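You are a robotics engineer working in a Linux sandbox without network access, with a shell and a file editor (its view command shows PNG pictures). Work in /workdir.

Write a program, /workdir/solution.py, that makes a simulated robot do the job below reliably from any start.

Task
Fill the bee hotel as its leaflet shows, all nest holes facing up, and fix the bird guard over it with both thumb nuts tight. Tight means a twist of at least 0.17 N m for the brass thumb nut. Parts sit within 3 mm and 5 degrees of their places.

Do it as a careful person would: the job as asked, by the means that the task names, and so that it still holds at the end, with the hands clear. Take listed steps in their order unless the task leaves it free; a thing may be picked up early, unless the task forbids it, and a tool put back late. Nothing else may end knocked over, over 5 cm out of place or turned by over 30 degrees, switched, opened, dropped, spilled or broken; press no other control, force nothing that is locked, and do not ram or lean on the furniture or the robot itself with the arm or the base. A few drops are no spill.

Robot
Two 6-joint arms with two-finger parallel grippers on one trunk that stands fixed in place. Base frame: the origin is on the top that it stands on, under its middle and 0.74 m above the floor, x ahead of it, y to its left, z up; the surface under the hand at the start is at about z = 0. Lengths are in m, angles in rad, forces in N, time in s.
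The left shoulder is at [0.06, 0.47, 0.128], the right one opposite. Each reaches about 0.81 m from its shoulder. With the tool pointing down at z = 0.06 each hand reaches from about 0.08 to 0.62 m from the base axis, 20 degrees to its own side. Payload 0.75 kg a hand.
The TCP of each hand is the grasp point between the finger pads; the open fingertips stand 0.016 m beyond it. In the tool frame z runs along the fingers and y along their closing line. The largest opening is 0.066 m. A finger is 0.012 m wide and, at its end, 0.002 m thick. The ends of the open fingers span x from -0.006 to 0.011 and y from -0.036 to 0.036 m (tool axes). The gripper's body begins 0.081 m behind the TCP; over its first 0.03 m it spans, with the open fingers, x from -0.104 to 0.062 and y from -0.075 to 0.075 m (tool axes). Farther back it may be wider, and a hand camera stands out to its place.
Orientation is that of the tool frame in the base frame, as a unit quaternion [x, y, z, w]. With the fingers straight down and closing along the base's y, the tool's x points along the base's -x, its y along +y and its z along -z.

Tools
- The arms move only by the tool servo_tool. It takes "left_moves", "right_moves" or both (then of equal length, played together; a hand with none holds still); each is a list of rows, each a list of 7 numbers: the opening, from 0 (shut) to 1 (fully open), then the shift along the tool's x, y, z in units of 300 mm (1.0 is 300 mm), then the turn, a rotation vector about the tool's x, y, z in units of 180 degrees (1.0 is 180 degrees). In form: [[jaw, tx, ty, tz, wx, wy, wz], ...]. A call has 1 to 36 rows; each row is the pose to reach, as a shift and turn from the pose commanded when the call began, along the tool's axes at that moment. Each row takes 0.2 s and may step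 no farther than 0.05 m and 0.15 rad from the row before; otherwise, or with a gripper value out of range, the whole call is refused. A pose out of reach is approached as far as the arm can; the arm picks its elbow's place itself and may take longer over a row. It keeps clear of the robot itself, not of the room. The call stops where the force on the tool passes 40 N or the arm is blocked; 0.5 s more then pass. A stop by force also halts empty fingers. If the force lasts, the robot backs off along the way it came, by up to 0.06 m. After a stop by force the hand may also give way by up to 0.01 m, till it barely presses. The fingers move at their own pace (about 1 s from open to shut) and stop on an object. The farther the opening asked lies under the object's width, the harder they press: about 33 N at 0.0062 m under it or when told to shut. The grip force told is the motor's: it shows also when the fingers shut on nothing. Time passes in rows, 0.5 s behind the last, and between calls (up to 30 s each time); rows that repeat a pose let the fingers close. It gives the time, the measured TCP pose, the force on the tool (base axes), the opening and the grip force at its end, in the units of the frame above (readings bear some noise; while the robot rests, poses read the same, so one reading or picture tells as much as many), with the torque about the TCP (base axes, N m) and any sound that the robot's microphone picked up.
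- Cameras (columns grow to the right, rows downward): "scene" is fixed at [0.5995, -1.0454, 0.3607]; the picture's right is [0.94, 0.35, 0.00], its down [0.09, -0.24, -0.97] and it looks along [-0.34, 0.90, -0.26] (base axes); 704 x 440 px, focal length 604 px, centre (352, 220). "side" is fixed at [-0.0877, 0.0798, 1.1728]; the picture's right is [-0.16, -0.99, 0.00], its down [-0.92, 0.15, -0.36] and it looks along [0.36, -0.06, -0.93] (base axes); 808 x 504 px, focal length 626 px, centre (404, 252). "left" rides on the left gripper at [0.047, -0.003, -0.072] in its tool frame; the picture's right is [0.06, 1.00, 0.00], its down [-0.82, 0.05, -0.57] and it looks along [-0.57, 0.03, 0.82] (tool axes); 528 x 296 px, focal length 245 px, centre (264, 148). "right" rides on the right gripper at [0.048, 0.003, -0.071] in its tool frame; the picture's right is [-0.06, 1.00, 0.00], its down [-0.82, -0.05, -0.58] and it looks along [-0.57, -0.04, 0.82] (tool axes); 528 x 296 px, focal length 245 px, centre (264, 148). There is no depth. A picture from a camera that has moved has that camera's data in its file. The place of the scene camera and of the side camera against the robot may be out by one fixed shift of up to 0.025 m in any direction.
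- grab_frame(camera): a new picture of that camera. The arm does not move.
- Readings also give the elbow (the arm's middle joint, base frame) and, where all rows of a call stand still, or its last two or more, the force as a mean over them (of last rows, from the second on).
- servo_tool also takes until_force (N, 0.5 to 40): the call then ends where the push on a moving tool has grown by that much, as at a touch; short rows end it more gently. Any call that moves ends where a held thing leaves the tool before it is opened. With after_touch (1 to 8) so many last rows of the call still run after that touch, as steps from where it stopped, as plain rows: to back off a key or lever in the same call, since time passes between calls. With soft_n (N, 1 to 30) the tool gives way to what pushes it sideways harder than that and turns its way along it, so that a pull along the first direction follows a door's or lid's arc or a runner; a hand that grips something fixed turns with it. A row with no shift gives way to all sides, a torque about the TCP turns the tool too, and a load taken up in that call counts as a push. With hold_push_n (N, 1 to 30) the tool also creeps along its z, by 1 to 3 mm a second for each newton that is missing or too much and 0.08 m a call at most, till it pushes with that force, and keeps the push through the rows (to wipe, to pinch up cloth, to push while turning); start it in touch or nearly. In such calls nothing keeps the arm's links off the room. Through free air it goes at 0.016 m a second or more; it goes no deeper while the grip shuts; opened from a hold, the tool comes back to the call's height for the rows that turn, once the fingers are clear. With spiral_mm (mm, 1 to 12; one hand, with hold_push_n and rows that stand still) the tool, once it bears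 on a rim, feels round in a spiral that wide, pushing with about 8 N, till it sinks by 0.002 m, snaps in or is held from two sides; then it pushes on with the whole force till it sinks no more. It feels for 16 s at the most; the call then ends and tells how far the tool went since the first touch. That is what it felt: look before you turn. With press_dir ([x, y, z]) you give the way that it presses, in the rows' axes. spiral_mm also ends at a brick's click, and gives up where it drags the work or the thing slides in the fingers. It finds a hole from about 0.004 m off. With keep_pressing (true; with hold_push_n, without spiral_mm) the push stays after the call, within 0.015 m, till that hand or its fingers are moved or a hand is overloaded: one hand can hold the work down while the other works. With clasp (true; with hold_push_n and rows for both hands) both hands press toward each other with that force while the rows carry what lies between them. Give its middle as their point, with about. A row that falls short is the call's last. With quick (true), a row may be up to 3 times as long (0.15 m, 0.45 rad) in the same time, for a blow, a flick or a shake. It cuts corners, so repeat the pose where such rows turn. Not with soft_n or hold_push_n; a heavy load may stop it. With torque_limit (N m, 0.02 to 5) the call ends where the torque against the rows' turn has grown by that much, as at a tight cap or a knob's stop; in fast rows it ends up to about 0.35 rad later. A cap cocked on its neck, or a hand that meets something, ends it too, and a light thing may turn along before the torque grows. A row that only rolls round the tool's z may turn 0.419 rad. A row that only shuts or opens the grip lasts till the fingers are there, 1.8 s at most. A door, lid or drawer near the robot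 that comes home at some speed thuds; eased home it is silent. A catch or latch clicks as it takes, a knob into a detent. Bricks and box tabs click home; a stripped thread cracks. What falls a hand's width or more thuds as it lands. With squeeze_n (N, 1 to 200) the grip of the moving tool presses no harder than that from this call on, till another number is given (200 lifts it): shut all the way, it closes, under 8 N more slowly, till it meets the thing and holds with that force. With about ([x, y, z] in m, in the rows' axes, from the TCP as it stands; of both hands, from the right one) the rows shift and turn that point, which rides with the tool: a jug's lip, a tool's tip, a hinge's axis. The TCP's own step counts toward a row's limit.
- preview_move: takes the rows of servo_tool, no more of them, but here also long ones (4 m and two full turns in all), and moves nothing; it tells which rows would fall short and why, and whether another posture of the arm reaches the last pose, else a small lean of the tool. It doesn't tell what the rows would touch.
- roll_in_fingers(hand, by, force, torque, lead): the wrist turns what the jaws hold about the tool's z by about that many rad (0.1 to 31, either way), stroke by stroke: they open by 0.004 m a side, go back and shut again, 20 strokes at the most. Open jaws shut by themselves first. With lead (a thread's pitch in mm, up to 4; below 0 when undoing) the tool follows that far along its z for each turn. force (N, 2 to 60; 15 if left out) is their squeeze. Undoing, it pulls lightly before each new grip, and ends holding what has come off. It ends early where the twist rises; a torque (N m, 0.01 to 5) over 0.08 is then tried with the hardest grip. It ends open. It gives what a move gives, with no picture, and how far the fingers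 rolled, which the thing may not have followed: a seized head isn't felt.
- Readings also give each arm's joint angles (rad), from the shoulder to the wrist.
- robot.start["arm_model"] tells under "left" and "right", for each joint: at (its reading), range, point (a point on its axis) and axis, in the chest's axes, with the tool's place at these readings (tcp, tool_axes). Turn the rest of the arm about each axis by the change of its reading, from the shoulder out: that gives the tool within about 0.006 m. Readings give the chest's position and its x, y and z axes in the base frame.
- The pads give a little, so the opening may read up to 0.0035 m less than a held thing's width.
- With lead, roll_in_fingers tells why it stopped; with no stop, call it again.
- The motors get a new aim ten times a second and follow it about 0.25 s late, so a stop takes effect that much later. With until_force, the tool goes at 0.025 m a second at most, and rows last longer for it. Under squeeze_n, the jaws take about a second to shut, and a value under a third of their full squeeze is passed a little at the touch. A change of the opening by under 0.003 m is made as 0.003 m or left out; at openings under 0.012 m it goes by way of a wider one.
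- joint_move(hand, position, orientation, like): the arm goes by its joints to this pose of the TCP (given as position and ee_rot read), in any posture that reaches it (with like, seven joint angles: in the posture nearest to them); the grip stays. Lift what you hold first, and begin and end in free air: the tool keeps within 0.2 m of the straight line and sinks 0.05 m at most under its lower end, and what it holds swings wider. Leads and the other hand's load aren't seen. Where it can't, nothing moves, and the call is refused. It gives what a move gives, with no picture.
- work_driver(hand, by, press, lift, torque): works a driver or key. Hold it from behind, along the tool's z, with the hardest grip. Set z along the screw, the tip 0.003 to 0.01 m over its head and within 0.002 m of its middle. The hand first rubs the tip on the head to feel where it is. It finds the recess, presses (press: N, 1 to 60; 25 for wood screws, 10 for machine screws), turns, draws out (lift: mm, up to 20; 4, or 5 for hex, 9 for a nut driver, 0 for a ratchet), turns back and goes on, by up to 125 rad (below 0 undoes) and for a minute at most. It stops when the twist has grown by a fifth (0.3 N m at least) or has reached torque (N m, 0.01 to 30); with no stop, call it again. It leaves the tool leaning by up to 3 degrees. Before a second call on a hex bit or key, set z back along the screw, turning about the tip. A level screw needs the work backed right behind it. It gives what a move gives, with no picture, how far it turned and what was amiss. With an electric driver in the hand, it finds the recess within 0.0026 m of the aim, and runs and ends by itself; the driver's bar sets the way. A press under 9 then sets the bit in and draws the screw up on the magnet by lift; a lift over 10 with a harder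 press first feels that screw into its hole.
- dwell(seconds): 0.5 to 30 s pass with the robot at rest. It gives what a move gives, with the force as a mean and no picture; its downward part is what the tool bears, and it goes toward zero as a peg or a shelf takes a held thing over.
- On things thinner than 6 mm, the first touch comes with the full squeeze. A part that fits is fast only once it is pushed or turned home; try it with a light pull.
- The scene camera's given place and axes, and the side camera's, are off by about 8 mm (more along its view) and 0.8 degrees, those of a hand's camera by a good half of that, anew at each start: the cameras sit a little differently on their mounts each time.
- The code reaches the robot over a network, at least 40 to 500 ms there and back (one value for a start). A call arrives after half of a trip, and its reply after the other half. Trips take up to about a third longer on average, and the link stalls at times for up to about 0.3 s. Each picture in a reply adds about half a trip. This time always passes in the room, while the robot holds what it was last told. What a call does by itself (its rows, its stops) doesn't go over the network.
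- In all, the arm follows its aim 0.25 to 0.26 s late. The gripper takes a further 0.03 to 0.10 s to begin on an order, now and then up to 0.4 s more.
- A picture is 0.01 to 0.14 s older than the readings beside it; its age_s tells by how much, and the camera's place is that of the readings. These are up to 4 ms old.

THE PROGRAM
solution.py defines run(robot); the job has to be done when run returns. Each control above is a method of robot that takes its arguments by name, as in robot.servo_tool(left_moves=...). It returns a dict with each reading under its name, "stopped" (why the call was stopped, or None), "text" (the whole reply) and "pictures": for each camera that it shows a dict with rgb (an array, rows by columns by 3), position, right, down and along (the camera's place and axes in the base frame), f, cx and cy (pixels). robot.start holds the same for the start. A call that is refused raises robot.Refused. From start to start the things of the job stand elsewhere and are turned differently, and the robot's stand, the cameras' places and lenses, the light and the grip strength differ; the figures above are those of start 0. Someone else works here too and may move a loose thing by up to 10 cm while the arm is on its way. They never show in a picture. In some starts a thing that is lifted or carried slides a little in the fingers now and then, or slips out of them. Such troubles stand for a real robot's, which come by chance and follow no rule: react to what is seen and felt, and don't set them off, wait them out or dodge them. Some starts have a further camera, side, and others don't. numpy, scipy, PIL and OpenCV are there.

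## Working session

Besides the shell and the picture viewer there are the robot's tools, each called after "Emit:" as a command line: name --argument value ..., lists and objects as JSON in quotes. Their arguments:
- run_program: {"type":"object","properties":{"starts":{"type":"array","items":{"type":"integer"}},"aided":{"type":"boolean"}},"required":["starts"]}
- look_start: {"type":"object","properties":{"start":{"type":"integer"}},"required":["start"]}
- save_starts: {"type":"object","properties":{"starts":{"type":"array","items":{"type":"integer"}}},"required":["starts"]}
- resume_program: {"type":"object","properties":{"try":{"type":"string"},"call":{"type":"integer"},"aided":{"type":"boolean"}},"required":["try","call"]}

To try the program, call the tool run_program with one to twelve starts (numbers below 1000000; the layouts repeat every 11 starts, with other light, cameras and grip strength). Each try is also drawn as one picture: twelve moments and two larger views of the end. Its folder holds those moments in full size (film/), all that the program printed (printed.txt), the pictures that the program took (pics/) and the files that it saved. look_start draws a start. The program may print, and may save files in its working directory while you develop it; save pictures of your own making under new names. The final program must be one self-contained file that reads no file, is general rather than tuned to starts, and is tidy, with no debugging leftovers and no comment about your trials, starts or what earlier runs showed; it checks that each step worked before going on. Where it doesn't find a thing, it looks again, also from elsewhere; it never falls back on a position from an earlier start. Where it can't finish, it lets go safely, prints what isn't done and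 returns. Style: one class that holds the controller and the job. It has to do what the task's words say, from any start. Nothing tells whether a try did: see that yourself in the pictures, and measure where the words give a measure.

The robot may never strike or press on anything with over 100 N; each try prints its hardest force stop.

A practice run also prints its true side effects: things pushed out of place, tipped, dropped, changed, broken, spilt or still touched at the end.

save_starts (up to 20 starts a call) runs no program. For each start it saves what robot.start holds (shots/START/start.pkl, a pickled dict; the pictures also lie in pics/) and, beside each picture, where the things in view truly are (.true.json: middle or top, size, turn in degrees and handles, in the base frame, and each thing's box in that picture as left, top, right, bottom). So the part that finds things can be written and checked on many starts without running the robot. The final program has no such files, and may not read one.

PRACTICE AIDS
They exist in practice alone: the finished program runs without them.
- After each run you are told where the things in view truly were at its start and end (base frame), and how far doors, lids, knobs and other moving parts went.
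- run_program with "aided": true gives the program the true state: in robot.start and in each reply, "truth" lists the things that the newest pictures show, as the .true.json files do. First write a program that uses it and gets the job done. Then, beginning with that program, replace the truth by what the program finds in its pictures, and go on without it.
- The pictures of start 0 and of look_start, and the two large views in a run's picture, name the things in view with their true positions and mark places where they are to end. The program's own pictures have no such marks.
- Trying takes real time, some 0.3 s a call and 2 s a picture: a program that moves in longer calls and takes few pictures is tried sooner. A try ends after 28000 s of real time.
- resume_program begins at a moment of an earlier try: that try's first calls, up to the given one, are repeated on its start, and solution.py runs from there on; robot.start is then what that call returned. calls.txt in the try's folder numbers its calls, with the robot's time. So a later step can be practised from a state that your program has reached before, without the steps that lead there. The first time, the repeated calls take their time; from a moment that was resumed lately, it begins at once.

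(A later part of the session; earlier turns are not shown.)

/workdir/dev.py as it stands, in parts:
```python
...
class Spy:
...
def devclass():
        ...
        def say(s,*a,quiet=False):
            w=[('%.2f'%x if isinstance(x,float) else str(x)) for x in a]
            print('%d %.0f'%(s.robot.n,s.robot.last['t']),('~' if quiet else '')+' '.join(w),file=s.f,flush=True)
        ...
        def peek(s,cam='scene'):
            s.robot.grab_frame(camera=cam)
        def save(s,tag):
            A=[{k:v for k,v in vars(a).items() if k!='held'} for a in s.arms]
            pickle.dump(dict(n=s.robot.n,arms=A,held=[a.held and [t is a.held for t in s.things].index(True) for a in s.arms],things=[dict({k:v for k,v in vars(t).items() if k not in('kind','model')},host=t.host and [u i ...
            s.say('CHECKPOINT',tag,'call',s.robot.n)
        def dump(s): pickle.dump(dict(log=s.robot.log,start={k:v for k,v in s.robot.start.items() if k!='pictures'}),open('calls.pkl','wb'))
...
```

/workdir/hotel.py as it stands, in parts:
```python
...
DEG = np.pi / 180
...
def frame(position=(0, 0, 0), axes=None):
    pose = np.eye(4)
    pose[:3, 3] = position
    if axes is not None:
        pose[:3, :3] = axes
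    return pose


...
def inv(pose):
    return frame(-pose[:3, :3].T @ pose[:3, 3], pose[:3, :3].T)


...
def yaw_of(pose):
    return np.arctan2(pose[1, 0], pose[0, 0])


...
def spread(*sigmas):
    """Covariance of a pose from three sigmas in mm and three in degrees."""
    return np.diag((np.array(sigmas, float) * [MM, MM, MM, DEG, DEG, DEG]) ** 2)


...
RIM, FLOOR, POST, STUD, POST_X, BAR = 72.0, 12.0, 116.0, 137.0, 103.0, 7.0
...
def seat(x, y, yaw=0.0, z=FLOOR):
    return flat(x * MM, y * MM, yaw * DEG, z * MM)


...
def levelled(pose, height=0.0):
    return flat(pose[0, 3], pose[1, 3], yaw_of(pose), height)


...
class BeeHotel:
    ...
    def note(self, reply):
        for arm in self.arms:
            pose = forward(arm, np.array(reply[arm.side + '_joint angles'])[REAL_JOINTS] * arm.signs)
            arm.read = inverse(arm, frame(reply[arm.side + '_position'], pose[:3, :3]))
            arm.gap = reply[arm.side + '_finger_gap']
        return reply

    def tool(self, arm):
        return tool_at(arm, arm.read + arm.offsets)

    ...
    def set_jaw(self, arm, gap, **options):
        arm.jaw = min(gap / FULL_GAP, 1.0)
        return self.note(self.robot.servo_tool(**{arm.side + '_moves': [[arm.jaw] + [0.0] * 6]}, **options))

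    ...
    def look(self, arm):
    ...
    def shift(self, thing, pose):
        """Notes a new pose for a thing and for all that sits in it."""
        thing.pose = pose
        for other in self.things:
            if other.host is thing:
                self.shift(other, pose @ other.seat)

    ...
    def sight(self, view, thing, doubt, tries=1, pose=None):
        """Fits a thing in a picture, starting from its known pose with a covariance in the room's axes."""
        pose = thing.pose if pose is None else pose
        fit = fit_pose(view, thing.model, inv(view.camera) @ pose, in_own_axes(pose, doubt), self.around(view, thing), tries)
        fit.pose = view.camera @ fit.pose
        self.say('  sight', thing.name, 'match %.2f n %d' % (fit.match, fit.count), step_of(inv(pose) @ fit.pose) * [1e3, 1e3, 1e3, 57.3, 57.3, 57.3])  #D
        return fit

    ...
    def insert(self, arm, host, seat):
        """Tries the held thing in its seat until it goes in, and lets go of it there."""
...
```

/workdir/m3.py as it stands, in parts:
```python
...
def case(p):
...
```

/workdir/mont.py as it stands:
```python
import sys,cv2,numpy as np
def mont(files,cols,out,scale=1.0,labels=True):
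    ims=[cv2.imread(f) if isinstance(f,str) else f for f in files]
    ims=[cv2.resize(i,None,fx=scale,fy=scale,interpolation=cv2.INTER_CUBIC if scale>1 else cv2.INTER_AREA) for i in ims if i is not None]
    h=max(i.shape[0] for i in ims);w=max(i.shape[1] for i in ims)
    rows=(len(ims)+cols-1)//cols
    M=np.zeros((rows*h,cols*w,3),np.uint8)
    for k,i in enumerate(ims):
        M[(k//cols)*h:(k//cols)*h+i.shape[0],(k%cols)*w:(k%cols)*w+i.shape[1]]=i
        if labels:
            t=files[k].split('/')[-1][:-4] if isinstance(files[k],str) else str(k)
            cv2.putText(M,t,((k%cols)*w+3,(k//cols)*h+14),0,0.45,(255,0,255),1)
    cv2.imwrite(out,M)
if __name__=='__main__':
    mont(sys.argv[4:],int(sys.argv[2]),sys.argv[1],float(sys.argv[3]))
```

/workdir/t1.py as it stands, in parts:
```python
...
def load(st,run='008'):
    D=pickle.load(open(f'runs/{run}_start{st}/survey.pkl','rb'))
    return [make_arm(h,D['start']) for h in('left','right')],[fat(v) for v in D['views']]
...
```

```bash
cd /workdir && cat src/c_arm.py
```

```text
# ---------------------------------------------------------------- the arms

LINK_TO_TOOL = np.array([[0.0, 0, 1], [0, 1, 0], [-1, 0, 0]])
REAL_JOINTS = [0, 1, 3, 4, 5, 6]
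ROW_UNITS = np.array([0.3, 0.3, 0.3, np.pi, np.pi, np.pi])
FULL_GAP = 0.066


def tool_reading(reply, side):
    return frame(reply[side + '_position'], Rotation.from_quat(reply[side + '_ee_rot']).as_matrix())


def make_arm(side, start):
    """An arm's geometry and state. Its joints are heading, shoulder, elbow, roll, pitch and spin."""
    model = start['arm_model'][side]
    points = np.array(model['point'])[REAL_JOINTS]
    upper = points[2] - points[1]
    mirror = np.sign(model['axis'][0][2])
    arm = Rec(side=side, mirror=mirror, signs=np.array([mirror, 1, 1, mirror, 1, mirror]),
              shoulder=points[1] + start['chest position'], limits=np.array(model['range'])[REAL_JOINTS],
              upper=np.linalg.norm(upper), fore=np.linalg.norm(points[4] - points[2]),
              hand=np.linalg.norm(np.array(model['tcp']) - points[4]),
              bend=np.arctan2(upper[2], np.hypot(*upper[:2])) + model['at'][1],
              offsets=np.zeros(6), foot=np.eye(4), drag=np.zeros(6), trim=np.zeros(6), anchored=False, jaw=1.0, gap=FULL_GAP, held=None, hold=None)
    arm.read = np.array(model['at'])[REAL_JOINTS] * arm.signs
    arm.goal = arm.read
    arm.aim = forward(arm, arm.read)
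    arm.told_camera = inv(tool_reading(start, side)) @ open_view(start['pictures'][side]).told
    arm.camera = arm.told_camera
    return arm


def links(arm, joints):
    """The elbow, the wrist, the forearm's direction and the tool's pose."""
    heading, shoulder, elbow, roll, pitch, spin = joints
    turn = rot((0, 0, heading))
    fore = turn @ rot((0, shoulder + elbow - np.pi / 2, 0))
    hand = fore @ rot((roll, 0, 0)) @ rot((0, pitch, 0)) @ rot((spin, 0, 0))
    knee = arm.shoulder + turn @ rot((0, shoulder - arm.bend, 0))[:, 0] * arm.upper
    wrist = knee + fore[:, 0] * arm.fore
    return knee, wrist, fore[:, 0], frame(wrist + hand[:, 0] * arm.hand, hand @ LINK_TO_TOOL)


def forward(arm, joints):
    return links(arm, joints)[3]


def stretch(arm, pose):
    """The wrist's distance from the shoulder as a share of the straight arm."""
    wrist = pose[:3, 3] - pose[:3, 2] * arm.hand
    return np.linalg.norm(wrist - carry(arm.foot, arm.shoulder)) / (arm.upper + arm.fore)


def inverse(arm, pose):
    """The joints, elbow up, that come nearest to a pose of the tool."""
    wrist = pose[:3, 3] - pose[:3, 2] * arm.hand - arm.shoulder
    span = min(np.linalg.norm(wrist), arm.upper + arm.fore - 1e-6)
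    slope = np.arctan2(wrist[2], np.hypot(*wrist[:2]))
    excess = (arm.upper ** 2 - arm.fore ** 2) / span
    rise = slope + np.arccos(np.clip((span + excess) / (2 * arm.upper), -1, 1))
    fall = slope - np.arccos(np.clip((span - excess) / (2 * arm.fore), -1, 1))
    heading, shoulder = np.arctan2(wrist[1], wrist[0]), arm.bend - rise
    hand = (rot((0, 0, heading)) @ rot((0, -fall, 0))).T @ pose[:3, :3] @ LINK_TO_TOOL.T
    return np.array([heading, shoulder, np.pi / 2 - fall - shoulder, np.arctan2(hand[1, 0], -hand[2, 0]),
                     np.arccos(np.clip(hand[0, 0], -1, 1)), np.arctan2(hand[0, 1], hand[0, 2])])


def tool_at(arm, joints):
    """Where the tool truly is at these true joint angles."""
    return arm.foot @ forward(arm, joints)


def joints_for(arm, pose):
    return inverse(arm, inv(arm.foot) @ pose)


def reachable(arm, pose, most=0.985):
    if stretch(arm, pose) > most:
        return False
    joints = joints_for(arm, pose)
    read = joints - arm.offsets
    return (read > arm.limits[:, 0] + 0.05).all() and (read < arm.limits[:, 1] - 0.05).all() and joints[4] > 0.3


def lag(arm, joints, drag):
    """How far the command must lead the joints, by their weight and by friction on the side given by drag."""
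    knee, wrist, along, tool = links(arm, joints)
    across = np.array([-np.sin(joints[0]), np.cos(joints[0]), 0])
    masses = [((arm.shoulder + knee) / 2, 7.8), (knee + 0.2 * along, 7.8), (wrist + 0.07 * tool[:3, 2], 8.8)]
    moment = np.cross(masses[2][0] - wrist, -UP * masses[2][1])
    load = sum(across @ np.cross(point - arm.shoulder, -UP * weight) for point, weight in masses)
    sag = [0, -2.7 * load, -6, -25 * moment @ along, -30 * moment @ rot(along * joints[3]) @ across, 0]
    return (np.array(sag) + drag * [3.5, 4 + 2.2 * abs(load), 8, 3, 6, 6.5]) * 1e-3


def pointing_down(position, facing, lean=0.0):
    """A pose of the tool whose camera looks toward the bearing facing, the fingers leaning that way by lean."""
    return frame(position, rot((0, 0, facing)) @ rot((0, -lean, 0)) @ np.diag([-1.0, 1, -1]))


def polar(arm, inward, radius, height, spin=0.0, lean=0.0):
    """A pose of the tool by its bearing from the shoulder, counted toward the other arm."""
    heading = inward * arm.mirror
    position = np.r_[arm.shoulder[:2] + radius * np.array([np.cos(heading), np.sin(heading)]), height]
    return pointing_down(position, heading, lean) @ flat(0, 0, spin * arm.mirror)


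def joint_line(arm, start, end, pace=1.0):
    """Joints from start to end in steps that each fit one row."""
    poses = [forward(arm, start + (end - start) * share) for share in np.linspace(0, 1, 7)]
    steps = np.array([step_of(inv(a) @ b) for a, b in zip(poses, poses[1:])])
    need = max(np.linalg.norm(steps[:, :3], axis=1).max() / 0.04, np.linalg.norm(steps[:, 3:], axis=1).max() / 0.125)
    count = int(6 * need / pace) + 1
    return [start + (end - start) * (i + 1) / count for i in range(count)]


def eased(start, path, rest=0):
    """The path with its last step drawn out, so that the arm doesn't run on."""
    before = path[-2] if len(path) > 1 else start
    return path[:-1] + [before + (path[-1] - before) * share for share in [0.6, 0.9] + [1.0] * (1 + rest)]


# ---------------------------------------------------------------- clearances

def solids(things):
    """The faces of all convex pieces of these things, in the room's axes."""
    planes = [np.zeros((0, 10, 4))]
    for thing in things:
        normals = thing.model.planes[..., :3] @ thing.pose[:3, :3].T
        planes.append(np.dstack([normals, thing.model.planes[..., 3] + normals @ thing.pose[:3, 3]]))
    return np.concatenate(planes)


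def clearance(planes, balls):
    """The least room between the solids and some balls (centre and radius)."""
    middle = balls[:, :3].mean(0)
    extent = (np.linalg.norm(balls[:, :3] - middle, axis=1) + balls[:, 3]).max()
    planes = planes[(planes[..., :3] @ middle - planes[..., 3]).max(1) < extent + 0.03]
    if not len(planes):
        return 0.03
    return min(0.03, ((planes[..., :3] @ balls[:, :3].T - planes[..., 3:]).max(1) - balls[:, 3]).min())


def box_balls(low, high, radius):
    ticks = [np.linspace(a + 0.7 * radius, b - 0.7 * radius, int((b - a) / (1.3 * radius)) + 1) for a, b in zip(low, high)]
    centres = np.stack(np.meshgrid(*ticks), -1).reshape(-1, 3)
    return np.c_[centres, np.full(len(centres), radius)]


def finger_balls():
    """One shut finger, in mm."""
    balls = [box_balls((-9, 2, -81), (26, 45, -38), 10)]
    for back in (0.6, 3, 6, 10, 14, 18, 23, 28, 34, 40, 47):
        for x in np.linspace(-1.3 - 0.355 * back, 8.6 + 0.2 * back, int(3 + back / 10)):
            balls.append([(x, y, 16 - back, 0.6) for y in (0.6 + 0.096 * back, 1.3 + 0.43 * back)])
    return np.concatenate(balls)


FINGER = finger_balls() * MM
PALM = np.concatenate([box_balls((-30, -75, -108), (30, 75, -81), 14), box_balls((28, -14, -95), (62, 14, -66), 10),
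                       box_balls((-104, -25, -150), (-25, 25, -95), 16), box_balls((-38, -38, -230), (38, 38, -105), 24)]) * MM


def hand_balls(gap):
    finger = FINGER + [0, gap / 2, 0, 0]
    return np.concatenate([finger, finger * [1, -1, 1, 1], PALM])


def moved(pose, balls):
    return np.c_[carry(pose, balls[:, :3]), balls[:, 3]]


def lifted(pose, height):
    return frame(UP * height) @ pose


def within_reach(arm, pose, pivot):
    """The pose, leaning outward about a point of the tool no more than it takes to reach it; None if that won't do."""
    point = carry(pose, pivot)
    axis = np.cross(point - arm.shoulder, UP)
    for angle in np.arange(0, 45, 1.5) * DEG:
        leaning = frame(point, rot(axis / np.linalg.norm(axis) * angle)) @ frame(-point) @ pose
        if reachable(arm, leaning):
            return leaning
    return None


def column(arm, pose, rise, pivot):
    """Joint angles from a pose of the tool straight up by rise; None if they are out of reach."""
    poses = [within_reach(arm, lifted(pose, z), pivot) for z in np.linspace(0, rise, int(rise / 0.022) + 2)[1:]]
    return None if any(each is None for each in poses) else [joints_for(arm, each) for each in poses]


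def route(arm, start, end, planes, gap, load=None):
    """A path in joint angles between two poses of the tool, up, across and down, that touches nothing."""
    hand = hand_balls(gap)
    whole = hand if load is None else np.r_[hand, load]
    pivot = np.zeros(3) if load is None else load[:, :3].mean(0) * 1.5
    for height in (0.165, 0.135, 0.112, 0.2, 0.24):
        rises = [max(height - moved(pose, whole)[:, 2].min(), 1e-4) for pose in (start, end)]
        up, down = column(arm, start, rises[0], pivot), column(arm, end, rises[1], pivot)
        if up is None or down is None:
            continue
        across = joint_line(arm, up[-1], down[-1])
        fine = joint_line(arm, up[-1], down[-1], 0.5)
        if (all(clearance(planes, moved(tool_at(arm, joints), whole)) > 0.012 for joints in fine)
                and all(clearance(planes, moved(tool_at(arm, joints), hand)) > 0.001 for joints in up + down)):
            return up + across + down[-2::-1] + [joints_for(arm, end)]
    return None


# ---------------------------------------------------------------- choosing a grip

OPEN_BY, LET_GO_BY = 0.012, 0.006


def strain(arm, pose, rise):
    """How awkward it is to work at a pose of the tool and up to rise above it."""
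    top = lifted(pose, rise)
    if not reachable(arm, top) or not reachable(arm, pose):
        return np.inf
    return (max(stretch(arm, top) - 0.88, 0) / 0.1) ** 2 + (max(abs(joints_for(arm, pose)[5]) - 2.2, 0) / 0.8) ** 2


def room_for(planes, pose, gap, rises):
    hand = hand_balls(gap)
    return min(clearance(planes, moved(lifted(pose, rise), hand)) for rise in rises)


def grips_on(arm, thing, leans):
    """The grips that an arm can reach, each with the tool's pose in the thing's axes."""
    found = []
    for point in thing.kind.holds:
        for facing in np.arange(thing.kind.facings) * 2 * np.pi / thing.kind.facings:
            for lean in leans:
                grip = pointing_down(point, facing, lean) @ frame(-thing.kind.pad)
                cost = 0.5 * strain(arm, thing.pose @ grip, 0.03) + (lean / (28 * DEG)) ** 2 + (point[2] - thing.kind.holds[0, 2]) / 0.01
                if cost < np.inf:
                    found.append(Rec(pose=grip, cost=cost, room=None))
    return found


def plan_move(arm, thing, goals, rise, planes, leans=None):
    """The best way for an arm to take a thing and set it down at one of the goals, coming from rise above."""
    options = []
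    for grip in grips_on(arm, thing, thing.kind.leans if leans is None else leans):
        spin = joints_for(arm, thing.pose @ grip.pose)[5]
        for goal in goals:
            cost = grip.cost + strain(arm, goal @ grip.pose, rise)
            if cost < np.inf:
                options.append((cost + 0.1 * abs(joints_for(arm, goal @ grip.pose)[5] - spin), grip, goal))
    best, width = None, thing.kind.width
    for cost, grip, goal in sorted(options, key=lambda option: option[0]):
        if best and cost > best.cost:
            break
        if grip.room is None:
            grip.room = room_for(planes, thing.pose @ grip.pose, width + OPEN_BY, (0.0005, 0.012, 0.03))
        room = room_for(planes, lifted(goal @ grip.pose, thing.kind.drop), width + LET_GO_BY, (0.001, 0.015, 0.03)) if grip.room > 0 else 0
        cost += sum(max(1 - each / 0.008, 0) for each in (grip.room, room))
        if room > 0 and (not best or cost < best.cost) and route(
                arm, thing.pose @ grip.pose, lifted(goal @ grip.pose, rise), planes, width, moved(inv(grip.pose), thing.kind.balls)):
            best = Rec(arm=arm, thing=thing, grip=grip.pose, goal=goal, cost=cost)
    return best


def turned_ways(pose, folds):
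    return [pose @ flat(0, 0, 2 * np.pi * i / folds) for i in range(folds)]


def cheapest(plans):
    return min((plan for plan in plans if plan), key=lambda plan: plan.cost, default=None)


def free_spots(arms, kind, planes):
    """Places on the table with room for a kind of thing and for a hand, those that both arms reach easily first."""
    ring = np.array([(x, y, z, 0.02) for z in (0.0215, 0.06) for share in (0, 0.5, 1)
                     for x, y in circle(16, share * (kind.radius + 0.012))])
    spots, raised = [], planes[planes[:, 0, 3] != 0]
    for x in np.arange(0.1, 0.62, 0.025):
        for y in np.arange(-0.5, 0.51, 0.025):
            room = clearance(raised, ring + [x, y, 0, 0])
            if room > 0:
                away = [np.hypot(x - arm.shoulder[0], y - arm.shoulder[1]) for arm in arms]
                spots.append((max(max(away), 0.5) - 2 * room, x, y))
    apart = []
    for _, x, y in sorted(spots):
        if all(np.hypot(x - a, y - b) > 0.06 for a, b in apart):
            apart.append((x, y))
    return apart


def plan_stage(arms, thing, goals, rise, planes):
    """A move to a free place on the table from which the thing goes on to one of the goals more easily."""
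    kind, plans = thing.kind, []
    for x, y in free_spots(arms, kind, planes)[:12]:
        for yaw in np.linspace(0, 2 * np.pi / kind.folds, max(1, 8 // kind.folds) if kind.facings < 24 else 1, endpoint=False):
            staged = make_thing(thing.name, flat(x, y, yaw))
            onward = cheapest(plan_move(arm, staged, goals, rise, planes) for arm in arms)
            ways = turned_ways(staged.pose, 12 if kind.facings == 24 else kind.folds)
            plan = onward and cheapest(plan_move(arm, thing, ways, 0.03, planes) for arm in arms)
            if plan:
                plan.cost = 0.5 * plan.cost + onward.cost
                plans.append(plan)
        if len(plans) > 3:
            break
    return cheapest(plans)


def lookouts(arm, point, distance, spin=0.0):
    """Poses from which the hand's camera sees a point past the fingers, the easiest first."""
    found = []
    for facing in np.arange(0, 360, 20) * DEG:
        for lean in np.array([0, 12, 24, 36, 48, -12, -24]) * DEG:
            pose = pointing_down(point, facing, lean) @ frame((0.26 * distance - 0.047, 0, 0.072 - 0.97 * distance))
            pose = lifted(pose, max(0.16 - pose[2, 3], 0))
            cost = strain(arm, pose, 0.01)
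            if cost < np.inf:
                found.append((cost + (lean / (20 * DEG)) ** 2 + 0.5 * abs(joints_for(arm, pose)[5] - spin), pose))
    return sorted(found, key=lambda each: each[0])
```

```bash
cd /workdir && cat src/d_find.py; cat dev.py ed.py lg.py sv.py build.sh; cat runs/013_start5/printed.txt; ls runs/013_start5 runs/013_start5/film runs/013_start5/vw
```

```text
# ---------------------------------------------------------------- calibration

def mask_fingers(view, camera):
    free = np.ones(view.free.shape, np.uint8)
    for hull in finger_hulls(view.gap):
        pixels = project(view, carry(inv(camera), hull))
        cv2.fillConvexPoly(free, cv2.convexHull(pixels.round().astype(np.int32)), 0)
    view.free, view.fields = cv2.erode(free, np.ones((5, 5), np.uint8)).astype(np.float32), {}


def sighting(fit, floor, **facts):
    """A fit together with the weights of its six errors."""
    cov = np.linalg.inv(fit.info + 1e-3 * np.eye(6)) + floor
    return Rec(pose=fit.pose, root=np.linalg.cholesky(np.linalg.inv(cov)).T, **facts)


def sight_fingers(arm, views):
    """Finds the tool in the camera's axes from the mean of several pictures, in which the room is blurred away."""
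    view = Rec(**vars(views[0]))
    view.smooth = np.mean([each.smooth for each in views], 0)
    view.free, view.fields = np.ones_like(view.free), {}
    prior = inv(arm.told_camera)
    lever = adjoint(arm.told_camera)
    fit = fit_pose(view, finger_shape(view.gap), prior, lever @ spread(4, 4, 4, 0.4, 0.4, 0.4) @ lever.T, tries=6)
    return sighting(fit, spread(0.2, 0.1, 0.3, 0.2, 0.2, 0.2), side=arm.side, read=None, match=fit.match)


def arm_errors(arm, state):
    """The state holds the case's x, y and yaw, then for each arm its joint offsets, its camera's place and its foot's."""
    own = state[3:].reshape(2, 17)[int(arm.side == 'right')]
    foot = frame(arm.shoulder) @ nudge(np.r_[own[12:], 0]) @ frame(-arm.shoulder)
    return own[:6], arm.told_camera @ nudge(own[6:12]), foot


def case_in_view(arms, state, side, read):
    arm = arms[side == 'right']
    offsets, camera, foot = arm_errors(arm, state)
    if read is None:
        return inv(camera)
    return inv(foot @ forward(arm, read + offsets) @ camera) @ flat(*state[:3])


def solve_calibration(arms, state, sightings):
    """The state that best explains the sightings, and its covariance."""
    centre = np.r_[state[:3], np.zeros(34)]
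    own = np.r_[np.array([1.5, 0.6, 0.6, 2.8, 2.2, 2.2]) * DEG, [4 * MM] * 3, [0.4 * DEG] * 3, 6 * MM, 6 * MM, 2 * MM, [0.25 * DEG] * 2]
    width = np.r_[0.1, 0.1, 0.3, own, own]

    def errors(x):
        parts = [seen.root @ step_of(inv(seen.pose) @ case_in_view(arms, x, seen.side, seen.read)) for seen in sightings]
        return np.concatenate([part / (1 + part @ part / 25) ** 0.25 for part in parts] + [(x - centre) / width])

    result = least_squares(errors, state, x_scale=width, method='lm', ftol=1e-4)
    return result.x, np.linalg.inv(result.jac.T @ result.jac)


def expect_case(arms, state, cov, view):
    pose = case_in_view(arms, state, view.side, view.read)
    rates = np.array([step_of(inv(pose) @ case_in_view(arms, state + step, view.side, view.read)) / 1e-5
                      for step in 1e-5 * np.eye(len(state))]).T
    return pose, rates @ cov @ rates.T + spread(1, 1, 1, 0.3, 0.3, 0.3)


# ---------------------------------------------------------------- finding things in level slices of the room

def make_grid(low, high, pitch):
    return Rec(origin=np.array(low, float), pitch=pitch, size=tuple(int(n) for n in np.ceil(np.subtract(high, low) / pitch)))


def level_slice(view, height, grid):
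    """What a picture shows of the level plane at this height, and how well it shows each place."""
    back = inv(view.camera)
    lens = np.array([[view.f, 0, view.centre[0]], [0, view.f, view.centre[1]], [0, 0, 1]])
    warp = lens @ np.c_[back[:3, :2] * grid.pitch, carry(back, np.r_[grid.origin, height])]
    flags = cv2.INTER_LINEAR | cv2.WARP_INVERSE_MAP
    image = cv2.warpPerspective(view.rgb, warp, grid.size, flags=flags, borderMode=cv2.BORDER_REPLICATE)
    x, y = np.arange(grid.size[0], dtype=np.float32)[None], np.arange(grid.size[1], dtype=np.float32)[:, None]
    ahead = warp[2, 0] * x + warp[2, 1] * y + warp[2, 2] > 0.02
    free = cv2.erode(((cv2.warpPerspective(view.free, warp, grid.size, flags=flags) > 0.99) & ahead).astype(np.uint8), None)
    eye = view.camera[:3, 3] - np.r_[grid.origin, height]
    upright = eye[2] ** 2 / ((x * grid.pitch - eye[0]) ** 2 + (y * grid.pitch - eye[1]) ** 2 + eye[2] ** 2)
    return image, (free * upright ** 2 * (upright > 0.25)).astype(np.float32)


def slice_edges(image):
    image = cv2.GaussianBlur(image, (0, 0), 0.6)
    gx, gy = cv2.Sobel(image, cv2.CV_32F, 1, 0) / 8, cv2.Sobel(image, cv2.CV_32F, 0, 1) / 8
    xx, yy, xy = (np.einsum('ijk,ijk->ij', a, b) for a, b in ((gx, gx), (gy, gy), (gx, gy)))
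    return np.dstack([xx - yy, 2 * xy]) / (xx + yy + 10 ** 2)[..., None]


def match_outline(field, grid, kind, yaws, count):
    """The likeliest level poses of a kind of thing, judged by its edges at one height."""
    points, tangents = carry(kind.rest, kind.model.points), kind.model.tangents @ kind.rest[:3, :3].T
    level = (np.abs(points[:, 2] - kind.level) < 0.7 * MM) & (np.abs(tangents[:, 2]) < 0.1)
    points, tangents, weight = points[level], tangents[level], kind.model.pitch[level] / kind.model.pitch[level].sum()
    half = int(np.hypot(*points[:, :2].T).max() / grid.pitch) + 2
    channels = cv2.split(field)
    best, best_yaw = np.full(field.shape[:2], -1.0, np.float32), np.zeros(field.shape[:2])
    for yaw in yaws:
        cells = (carry(flat(0, 0, yaw), points) / grid.pitch + half).round().astype(int)
        angle = 2 * (np.arctan2(tangents[:, 1], tangents[:, 0]) + yaw)
        score = 0
        for channel, part in zip(channels, (np.cos(angle), np.sin(angle))):
            kernel = np.zeros((2 * half + 1,) * 2, np.float32)
            np.add.at(kernel, (cells[:, 1], cells[:, 0]), -part * weight)
            score = score + cv2.filter2D(channel, -1, kernel, borderType=cv2.BORDER_CONSTANT)
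        best_yaw[score > best] = yaw
        best = np.maximum(best, score)
    rows, columns = np.nonzero(best == cv2.dilate(best, np.ones((9, 9), np.uint8)))
    order = np.argsort(-best[rows, columns])[:count]
    return [Rec(score=best[r, c], pose=flat(*(grid.origin + grid.pitch * np.array([c, r])), best_yaw[r, c]) @ kind.rest)
            for r, c in zip(rows[order], columns[order])]


def first_sight_of_case(views):
    """A rough pose of the case, and the views in the order of how well they show it."""
    grid = make_grid((0, -0.35), (0.7, 0.45), 0.005)
    guesses = []
    for view in views:
        image, weight = level_slice(view, RIM * MM, grid)
        field = cv2.GaussianBlur(slice_edges(image) * (weight > 0.1)[..., None], (0, 0), 0.8)
        guesses.append(match_outline(field, grid, KINDS['case'], np.arange(0, 180, 6) * DEG, 1)[0])
        guesses[-1].view = view

    def agree(a, b):
        step = step_of(inv(a.pose) @ b.pose)
        return np.linalg.norm(step[:2]) < 0.07 and abs(wrap(step[5], np.pi)) < 15 * DEG

    lead = max(guesses, key=lambda a: a.score ** 3 + sum(b.score ** 3 for b in guesses if agree(a, b)))
    guesses.sort(key=lambda guess: -guess.score - agree(guess, lead))
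    ways = []
    for yaw in (yaw_of(lead.pose), yaw_of(lead.pose) + np.pi):
        merit = 0
        for guess in guesses[:4]:
            pose = flat(*guess.pose[:2, 3], yaw + wrap(yaw_of(guess.pose) - yaw, np.pi))
            fit = fit_pose(guess.view, CASE, inv(guess.view.camera) @ pose, spread(6, 6, 10, 3, 3, 3), tries=3)
            merit += (fit.match - 0.4) * fit.count
        ways.append((merit, yaw))
    return np.r_[lead.pose[:2, 3], max(ways)[1]], [guess.view for guess in guesses]


def calibrate(arms, state, sightings, views):
    """Takes in the views of the case one by one, so that each narrows the search in the next."""
    state, cov = solve_calibration(arms, state, sightings)
    for view in views + views:
        if any(seen.read is view.read for seen in sightings):
            continue
        pose, doubt = expect_case(arms, state, cov, view)
        if len(seen_edges(view, CASE, pose).index) < 90:
            continue
        if not any(seen.read is not None for seen in sightings):
            doubt = spread(20, 20, 12, 3, 3, 4)
        fit = fit_pose(view, CASE, pose, doubt, tries=2 if doubt[0, 0] < (4 * MM) ** 2 else 8)
        if fit.match > 0.62 and fit.count > 80:
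            sightings.append(sighting(fit, spread(0.3, 0.3, 0.3, 0.08, 0.08, 0.08), side=view.side, read=view.read))
            state, cov = solve_calibration(arms, state, sightings)
    for arm in arms:
        arm.offsets, arm.camera, arm.foot = arm_errors(arm, state)
    return state, cov


def merged_slice(views, height, grid):
    """The mean colours and edges of several pictures at one height. Only what lies at that height stays sharp."""
    colours, edges, total = 0, 0, np.full(grid.size[::-1], 1e-3, np.float32)
    for view in views:
        image, weight = level_slice(view, height, grid)
        weight = weight ** 1.5
        colours, edges, total = colours + image * weight[..., None], edges + slice_edges(image) * weight[..., None], total + weight
    return colours / total[..., None], edges / total[..., None]


def in_own_axes(pose, cov):
    """A covariance in the room's axes, put into the axes of a thing."""
    turn = adjoint(frame(axes=pose[:3, :3].T))
    return turn @ cov @ turn.T


def seen_from(view, things):
    return [(thing.model, inv(view.camera) @ thing.pose) for thing in things]


def settle_pose(views, model, pose, others=(), most=5):
    """Moves a level pose onto the edges in the views that show it best. Gives it with the share of edges matched."""
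    def shown(view):
        return len(seen_edges(view, model, inv(view.camera) @ pose, seen_from(view, others)).index)

    views = sorted(views, key=lambda view: np.linalg.norm(view.camera[:3, 3] - pose[:3, 3]))[:3 * most]
    views = sorted(views, key=shown)[-most:]
    for doubt, reaches in ((spread(2, 2, 0.7, 0.3, 0.3, 3), (3, 2, 1.5)), (spread(1, 1, 1, 0.3, 0.3, 1), (2, 1.5))):
        priors = [inv(view.camera) @ pose for view in views]
        fits = [refine_pose(view, model, prior, prior, in_own_axes(pose, doubt), seen_from(view, others), reaches)
                for view, prior in zip(views, priors)]
        weights = np.array([fit.match ** 2 * fit.count for fit in fits]) + 1e-6
        pose = kept_level(pose, np.average([step_of(inv(prior) @ fit.pose) for prior, fit in zip(priors, fits)], 0, weights))
    return pose, sum(fit.match * fit.count for fit in fits) / (sum(fit.count for fit in fits) + 8)


def levelled(pose, height=0.0):
    return flat(pose[0, 3], pose[1, 3], yaw_of(pose), height)


def kept_level(pose, step):
    """The pose after that part of a step, given in its own axes, which slides and turns it on the table."""
    shift, turn = step.reshape(2, 3) @ pose[:3, :3].T
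    return frame(pose[:3, 3] + shift * (1 - UP), rot(turn * UP) @ pose[:3, :3])


def tint(colours, grid, thing):
    """The hue in degrees and the saturation of a thing's top."""
    points = carry(thing.pose, thing.model.points)
    points = points[np.abs(points[:, 2] - thing.kind.level) < MM, :2]
    points = np.concatenate([points.mean(0) + (points - points.mean(0)) * share for share in (0.55, 0.7, 0.85)])
    colour = np.median(sample(colours, (points - grid.origin) / grid.pitch), 0)
    return cv2.cvtColor(colour[None, None] / 255, cv2.COLOR_RGB2HSV)[0, 0, :2]


def overlap(thing, other):
    """Whether the two would have to stand in the same place."""
    def inside(a, b):
        corners = carry(a.pose, np.concatenate(a.model.hulls))
        points = (corners.mean(0) + (corners - corners.mean(0)) * np.array([0, 0.4, 0.7])[:, None, None]).reshape(-1, 3)
        points[:, 2] = 0.25 * MM
        return clearance(solids([b]), np.c_[points, np.zeros(len(points))]) < 0
    return inside(thing, other) or inside(other, thing)


def find_leaflet(views):
    """The leaflet stands behind the work and faces the robot."""
    kind, grid = KINDS['leaflet'], make_grid((0.35, -0.6), (0.7, 0.75), 0.004)
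    guesses = match_outline(merged_slice(views, kind.level, grid)[1], grid, kind, np.arange(-25, 25, 1.2) * DEG, 5)
    fits = [settle_pose(views, kind.model, guess.pose) + (guess.score,) for guess in guesses]
    pose, match, _ = max(fits, key=lambda fit: fit[1] + 0.5 * fit[2])
    return [make_thing('leaflet', pose)] * bool(match > 0.55)


def find_things(views, wanted, known, low=(0.02, -0.66), high=(0.76, 0.62)):
    """Seeks the wanted things, given by their names, on the table between low and high."""
    slices, guesses = {}, []
    for name in set(wanted):
        kind = KINDS[name]
        grid = make_grid(low, high, 0.00125 if kind.radius < 0.04 else 0.002)
        if (kind.level, grid.pitch) not in slices:
            slices[kind.level, grid.pitch] = merged_slice(views, kind.level, grid)
        colours, field = slices[kind.level, grid.pitch]
        yaws = np.arange(0, 2 * np.pi / kind.folds, 1.8 * grid.pitch / kind.radius)
        tried = 0
        for guess in match_outline(field, grid, kind, yaws, 40):
            thing = make_thing(name, guess.pose)
            if tried < 3 + wanted.count(name) and not any(overlap(thing, other) for other in known):
                tried += 1
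                thing.pose, thing.match = settle_pose(views, kind.model, guess.pose, known)
                thing.score, thing.tint = guess.score, tint(colours, grid, thing)
                guesses.append(thing)
    found, wanted = [], list(wanted)
    for thing in sorted(guesses, key=lambda guess: -guess.match - 0.5 * guess.score):
        if thing.name in wanted and not any(overlap(thing, other) for other in found):
            found.append(thing)
            wanted.remove(thing.name)
    return found, guesses
import pickle,time,gzip,numpy as np
np.set_printoptions(linewidth=200,suppress=True,precision=2)
class Spy:
    """wraps the robot; logs calls (without pictures) and counts them"""
    def __init__(s,robot,n=0):
        s._r=robot; s.start=robot.start; s.Refused=robot.Refused; s.n=n; s.log=[]; s.last=robot.start
    def __getattr__(s,name):
        f=getattr(s._r,name)
        def g(**kw):
            r=f(**kw); s.n+=1
            s.log.append((s.n,name,kw,{k:v for k,v in r.items() if k!='pictures'}))
            if 't' in r: s.last=r
            return r
        return g
def slim(v):
    return dict(rgb=v.rgb.astype(np.uint8),f=v.f,centre=v.centre,told=v.told,side=v.side,read=v.read,gap=v.gap)
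def fat(d):
    import hotel as H
    T=d['told']; v=H.open_view(dict(rgb=d['rgb'],f=d['f'],cx=d['centre'][0]+.5,cy=d['centre'][1]+.5,position=T[:3,3],right=T[:3,0],down=T[:3,1],along=T[:3,2]))
    v.side,v.read,v.gap=d['side'],d['read'],d['gap']; return v
def devclass():
    import hotel as H, cv2, os
    class Dev(H.BeeHotel):
        def __init__(s,robot):
            s.f=open('log.txt','w'); s.nv=0; os.makedirs('vw',exist_ok=True); s.t0=time.time()
            super().__init__(Spy(robot))
        def say(s,*a,quiet=False):
            w=[('%.2f'%x if isinstance(x,float) else str(x)) for x in a]
            print('%d %.0f'%(s.robot.n,s.robot.last['t']),('~' if quiet else '')+' '.join(w),file=s.f,flush=True)
        def keep(s,v):
            a=s.arms[v.side=='right']
            pickle.dump(dict(slim(v),camera=v.camera,mount=a.camera,things=[(t.name,t.pose,t.seat) for t in s.things],held=a.held and [t is a.held for t in s.things].index(True),hold=a.hold),open('vw/%04d.pkl'%s.robot.n,'wb'))
        def peek(s,cam='scene'):
            s.robot.grab_frame(camera=cam)
        def save(s,tag):
            A=[{k:v for k,v in vars(a).items() if k!='held'} for a in s.arms]
            pickle.dump(dict(n=s.robot.n,arms=A,held=[a.held and [t is a.held for t in s.things].index(True) for a in s.arms],things=[dict({k:v for k,v in vars(t).items() if k not in('kind','model')},host=t.host and [u is t.host for u in s.things].index(True)+1) for t in s.things]),open('state_%s.pkl'%tag,'wb'))
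            s.say('CHECKPOINT',tag,'call',s.robot.n)
        def dump(s): pickle.dump(dict(log=s.robot.log,start={k:v for k,v in s.robot.start.items() if k!='pictures'}),open('calls.pkl','wb'))
    def resumed(robot,path):
        S=pickle.load(open(path,'rb')); s=Dev.__new__(Dev); s.f=open('log.txt','w'); os.makedirs('vw',exist_ok=True); s.robot=Spy(robot,S['n'])
        s.arms=[H.Rec(**a) for a in S['arms']]; s.fixtures=H.Rec(model=H.fixtures_shape(s.arms),pose=np.eye(4)); s.things=[]
        for d in S['things']:
            t=H.make_thing(d['name'],d['pose']); vars(t).update(d); s.things.append(t)
        s.case=s.things[0]
        for t in s.things: t.host=t.host and s.things[t.host-1]
        for a,i in zip(s.arms,S['held']): a.held=s.things[i] if i else None
        return s
    return Dev,resumed
def sub(f,a,b,n=1):
    f='/workdir/'+f; s=open(f).read(); assert a in s,(f,a); open(f,'w').write(s.replace(a,b) if n==0 else s.replace(a,b,n))
def between(f,a,b,new):
    f='/workdir/'+f; s=open(f).read(); i=s.index(a); j=s.index(b,i+1) if b else len(s); open(f,'w').write(s[:i]+new+s[j:])
"""per-step summary of logs"""
import sys,re
for run in sys.argv[1:]:
    out=[];cur=None
    for l in open(f'runs/{run}/log.txt'):
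        w=l.split()
        if len(w)<3: continue
        if w[2]=='STEP':
            m=re.search(r'STEP (.*) (left|right) lean (\d+)',l); cur=[f"{w[0]}:{m[1][:4].strip()}{m[2][0].upper()}{m[3]}"]; out.append(cur)
        elif cur is None: continue
        elif w[2]=='dipped': cur.append('.' if float(w[3])<-2.2 else 'x')
        elif w[2]=='BLOCKED': cur.append('B')
        elif w[2]=='bottom': cur.append('' if float(w[4])<max(float(w[3]),0)+4 else 'b')
        elif w[2]=='TROUBLE': cur.append(' [%s %s]'%(w[0],' '.join(w[3:])[:60]))
        elif w[2]=='STOPPED': cur.append('!')
        elif w[2]=='SEEK': cur.append(' <%s>'%' '.join(w[3:])[:60])
        elif w[2]=='NOTE': cur.append(' {%s}'%' '.join(w[3:])[:70])
        elif w[2]=='held':
            v=[float(x) for x in re.search(r'\[(.*)\]',l)[1].split()]
            if abs(v[2])>4: cur.append('(s%.0f)'%v[2])
    print(run,' '.join(''.join(c) for c in out))
"""show saved views: python sv.py RUN n n n [-s scale] [-r raw] [-b x0,y0,x1,y1]"""
import sys,pickle,cv2,numpy as np,glob
import hotel as H
from dev import fat
from mont import mont
def loadv(run,n):
    d=pickle.load(open(f'runs/{run}/vw/{int(n):04d}.pkl','rb')); v=fat(d); v.camera=d['camera']; v.mount=d['mount']; H.mask_fingers(v,v.mount)
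    T=[H.make_thing(a,b) for a,b,c in d['things']]
    if d['held']: T[d['held']].pose=v.camera@H.inv(v.mount)@d['hold']
    v.things=T; v.held=T[d['held']] if d['held'] else None
    return v
def draw(v,s=2,raw=False,box=None,things=None):
    im=cv2.resize(v.rgb[:,:,::-1].astype(np.uint8),None,fx=s,fy=s,interpolation=cv2.INTER_CUBIC)
    T=v.things if things is None else things
    if not raw:
      for t in T:
        e=H.seen_edges(v,t.model,H.inv(v.camera)@t.pose,H.seen_from(v,[u for u in T if u is not t]),spacing=3,apart=0)
        for u in (e.pixels+0.5)*s-0.5: cv2.circle(im,tuple(np.round(u*16).astype(int).tolist()),11,(255,0,255) if t is not getattr(v,'held',None) else (255,128,0),-1,cv2.LINE_AA,4)
    if box is not None: im=im[max(0,int(box[1]*s)):int(box[3]*s),max(0,int(box[0]*s)):int(box[2]*s)]
    return im
if __name__=='__main__':
    import argparse
    p=argparse.ArgumentParser(); p.add_argument('run'); p.add_argument('n',nargs='+'); p.add_argument('-s',type=float,default=1.5); p.add_argument('-r',action='store_true'); p.add_argument('-b'); p.add_argument('-c',type=int,default=2); p.add_argument('-o',default='v/a.png')
    a=p.parse_args(); box=a.b and [float(x) for x in a.b.split(',')]
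    ims=[]
    for n in a.n:
        im=draw(loadv(a.run,n),a.s,a.r,box).copy(); cv2.putText(im,n,(3,14),0,.5,(0,0,255),1); ims.append(im)
    mont(ims,min(a.c,len(ims)),a.o,labels=False)
#!/bin/sh
cd /workdir && cat src/*.py > hotel.py && python -c "import hotel"
t: 1752.9
left_position: [0.2951, 0.5106, 0.2689]
left_ee_rot: [-0.091, 0.996, -0.012, 0.005]
left_wrist_force: [0.9, 0.2, 0.0]
left_mean force: [1.18, 0.26, 0.02]
left_ft_torque: [-0.03, 0.05, -0.03]
left_finger_gap: 0.0211
left_grasp_force: 0.1
left_joint angles: [-0.192, -0.393, 0.0, 1.827, 0.024, 1.702, -0.007]
left_elbow: [
t: 1812.6
left_position: [0.2946, 0.5105, 0.2695]
left_ee_rot: [-0.091, 0.996, -0.012, 0.006]
left_wrist_force: [-0.1, -0.2, -0.6]
left_ft_torque: [0.0, -0.02, -0.03]
left_finger_gap: 0.0211
left_grasp_force: 0.2
left_joint angles: [-0.192, -0.396, 0.0, 1.827, 0.024, 1.702, -0.005]
left_elbow: [-0.0, 0.4579, 0.4281]
right_positi
runs/013_start5:
calls.pkl
calls.txt
film
film.png
log.txt
pics
printed.txt
solution.py
state_a.pkl
state_b.pkl
vw

runs/013_start5/film:
00_0s.png
01_48s.png
02_94s.png
03_183s.png
04_288s.png
05_446s.png
06_691s.png
07_857s.png
08_1057s.png
09_1301s.png
10_1604s.png
11_1814s.png

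runs/013_start5/vw:
0958.pkl
0961.pkl
0967.pkl
0969.pkl
0970.pkl
0975.pkl
0977.pkl
0979.pkl
0981.pkl
0983.pkl
```

```bash
cd /workdir && python - <<'E'
import pickle
d=pickle.load(open('runs/013_start5/calls.pkl','rb'))
for n,name,kw,r in d['log']:
    if name=='roll_in_fingers':
        print(n,kw); print('\n'.join(l for l in r['text'].split('\n') if not l.startswith(('left','chest')))); print()
E
tail -8 runs/013_start5/calls.txt | cut -c1-250; python sv.py 013_start5 975 977 979 981 983 -r -s 1.5
```

```text
980 {'hand': 'right', 'by': 3, 'lead': 1.0, 'force': 15, 'torque': 0.3}
t: 1752.9
right_position: [0.1624, 0.0042, 0.1487]
right_ee_rot: [0.579, 0.815, -0.009, -0.01]
right_wrist_force: [-0.9, -5.7, -0.8]
right_mean force: [-1.39, -4.15, -0.29]
right_ft_torque: [-0.03, -0.01, -0.01]
right_finger_gap: 0.0566
right_grasp_force: 0.0
right_joint angles: [1.347, 0.464, 0.0, 1.18, 0.026, 1.506, 2.58]
right_elbow: [0.1019, -0.2868, 0.3699]
fingers rolled: 3.002
strokes: 3

982 {'hand': 'right', 'by': 6.3, 'lead': 1.0, 'force': 15, 'torque': 0.3}
t: 1812.6
right_position: [0.1623, 0.004, 0.1973]
right_ee_rot: [0.754, 0.657, -0.009, -0.008]
right_wrist_force: [-2.8, -11.7, -7.3]
right_ft_torque: [0.35, 0.0, 0.01]
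right_finger_gap: 0.0655
right_grasp_force: 0.0
right_joint angles: [1.347, 0.463, 0.0, 1.019, 0.024, 1.665, 3.056]
right_elbow: [0.1008, -0.2881, 0.37]
stopped: the force on the tool changed by as much as was asked; the commanded pose is now the measured one
fingers rolled: 1.065
strokes: 2

977 1719.6 s grab_frame
978 1721.2 s servo_tool
979 1721.4 s grab_frame
980 1752.9 s roll_in_fingers
981 1753.1 s grab_frame
982 1812.6 s roll_in_fingers
983 1812.9 s grab_frame
984 1813.4 s grab_frame
```

View /workdir/v/a.png

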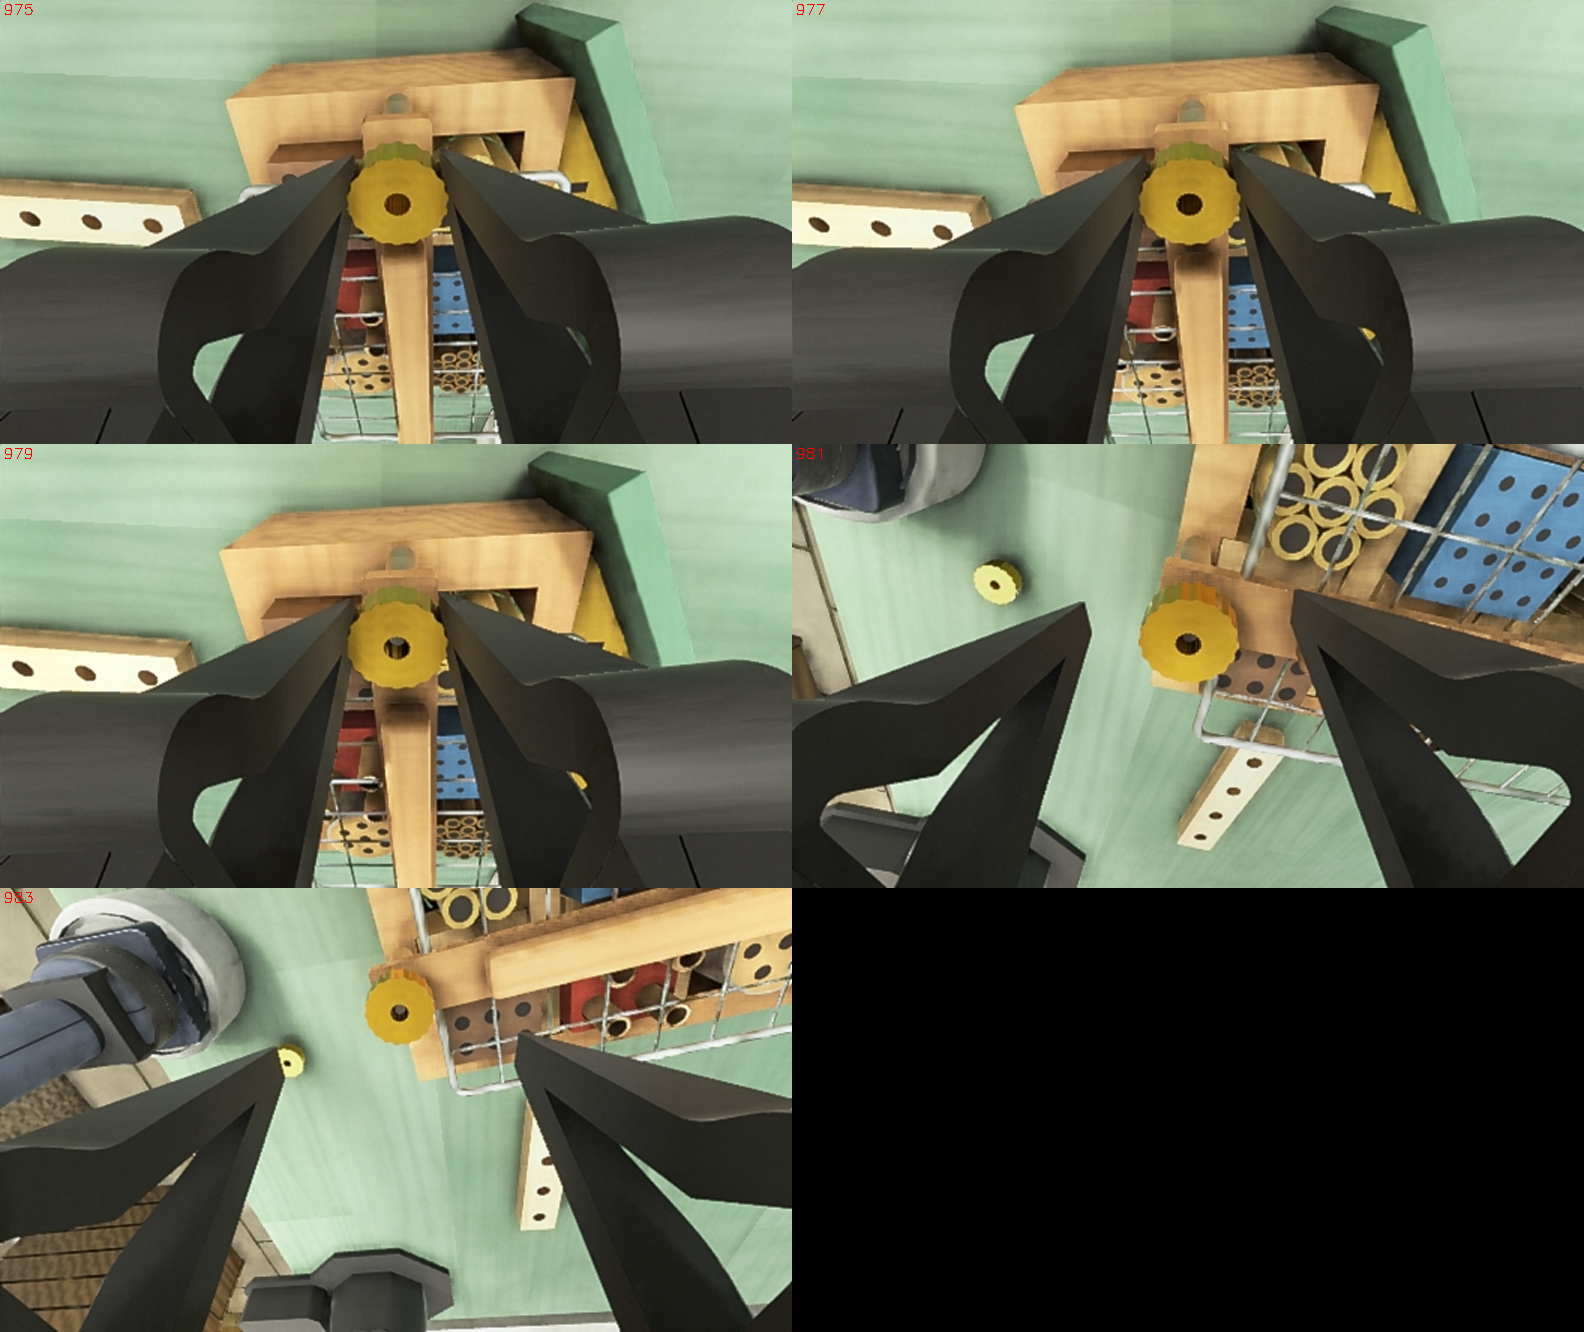

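```bash
cd /workdir && cat > solution.py <<'E'
import sys,traceback
sys.path.insert(0,'/workdir')
from hotel import *
from dev import *
def run(robot):
    Dev,resumed=devclass(); B=resumed(robot,'/workdir/runs/013_start5/state_b.pkl'); R=B.robot
    try:
        S=seat(-POST_X,0,0,POST+BAR); arm=B.arms[1]; nut=arm.held
        def st(tag,r):
            T=B.case.pose@S
            B.say('ST',tag,(inv(T)@B.tool(arm)@arm.hold)[:3,3]*1e3,'spin %.3f'%arm.read[5],'gap %.1f'%(arm.gap*1e3),'grip',r['right_grasp_force'],'F',r['right_wrist_force'],'T',r['right_ft_torque'],r['stopped'], [l for l in r['text'].split('\n') if not l.startswith(('left','right','chest','t:','stopped'))])
        def spin(by,step=0.41,**o):
            n=int(abs(by)/step)+1
            r=B.note(R.servo_tool(right_moves=[[arm.jaw,0,0,0,0,0,by*(i+1)/n/np.pi] for i in range(n)],**o)); st('spin %.2f'%by,r); return r
        def see():
            v=B.look(arm); f=B.sight(v,B.case,spread(2,2,1,.3,.3,.7),pose=levelled(B.case.pose))
            if f.match>0.6 and f.count>80: B.shift(B.case,f.pose)
            T=B.case.pose@S; f=B.sight(v,nut,spread(1,1,3,1,1,1),3,T@frame((0,0,0.003)))
            B.say('ST nut at',(inv(T)@f.pose)[:3,3]*1e3,'case',B.case.pose[:2,3]*1e3,yaw_of(B.case.pose)/DEG)
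        spin(1.5,torque_limit=0.15); see()
        for k in range(8):
            st('open',B.set_jaw(arm,0.034))
            spin(-2.8); spin(-2.8)
            st('shut',B.set_jaw(arm,0,squeeze_n=12)); see()
            r=spin(2.8,0.3,torque_limit=0.12)
            if r['stopped']: break
            r=spin(2.8,0.3,torque_limit=0.12)
            if r['stopped']: break
        see(); B.save('c')
        st('shut',B.set_jaw(arm,0,squeeze_n=200))
        for k in range(8):
            r=spin(0.1,0.02,torque_limit=0.3)
            if r['stopped']: break
        see(); st('open',B.set_jaw(arm,0.034)); see()
        B.peek()
    except Exception: B.say(traceback.format_exc()); print(traceback.format_exc()[-400:])
    B.dump()
E
```

```text
(no output)
```

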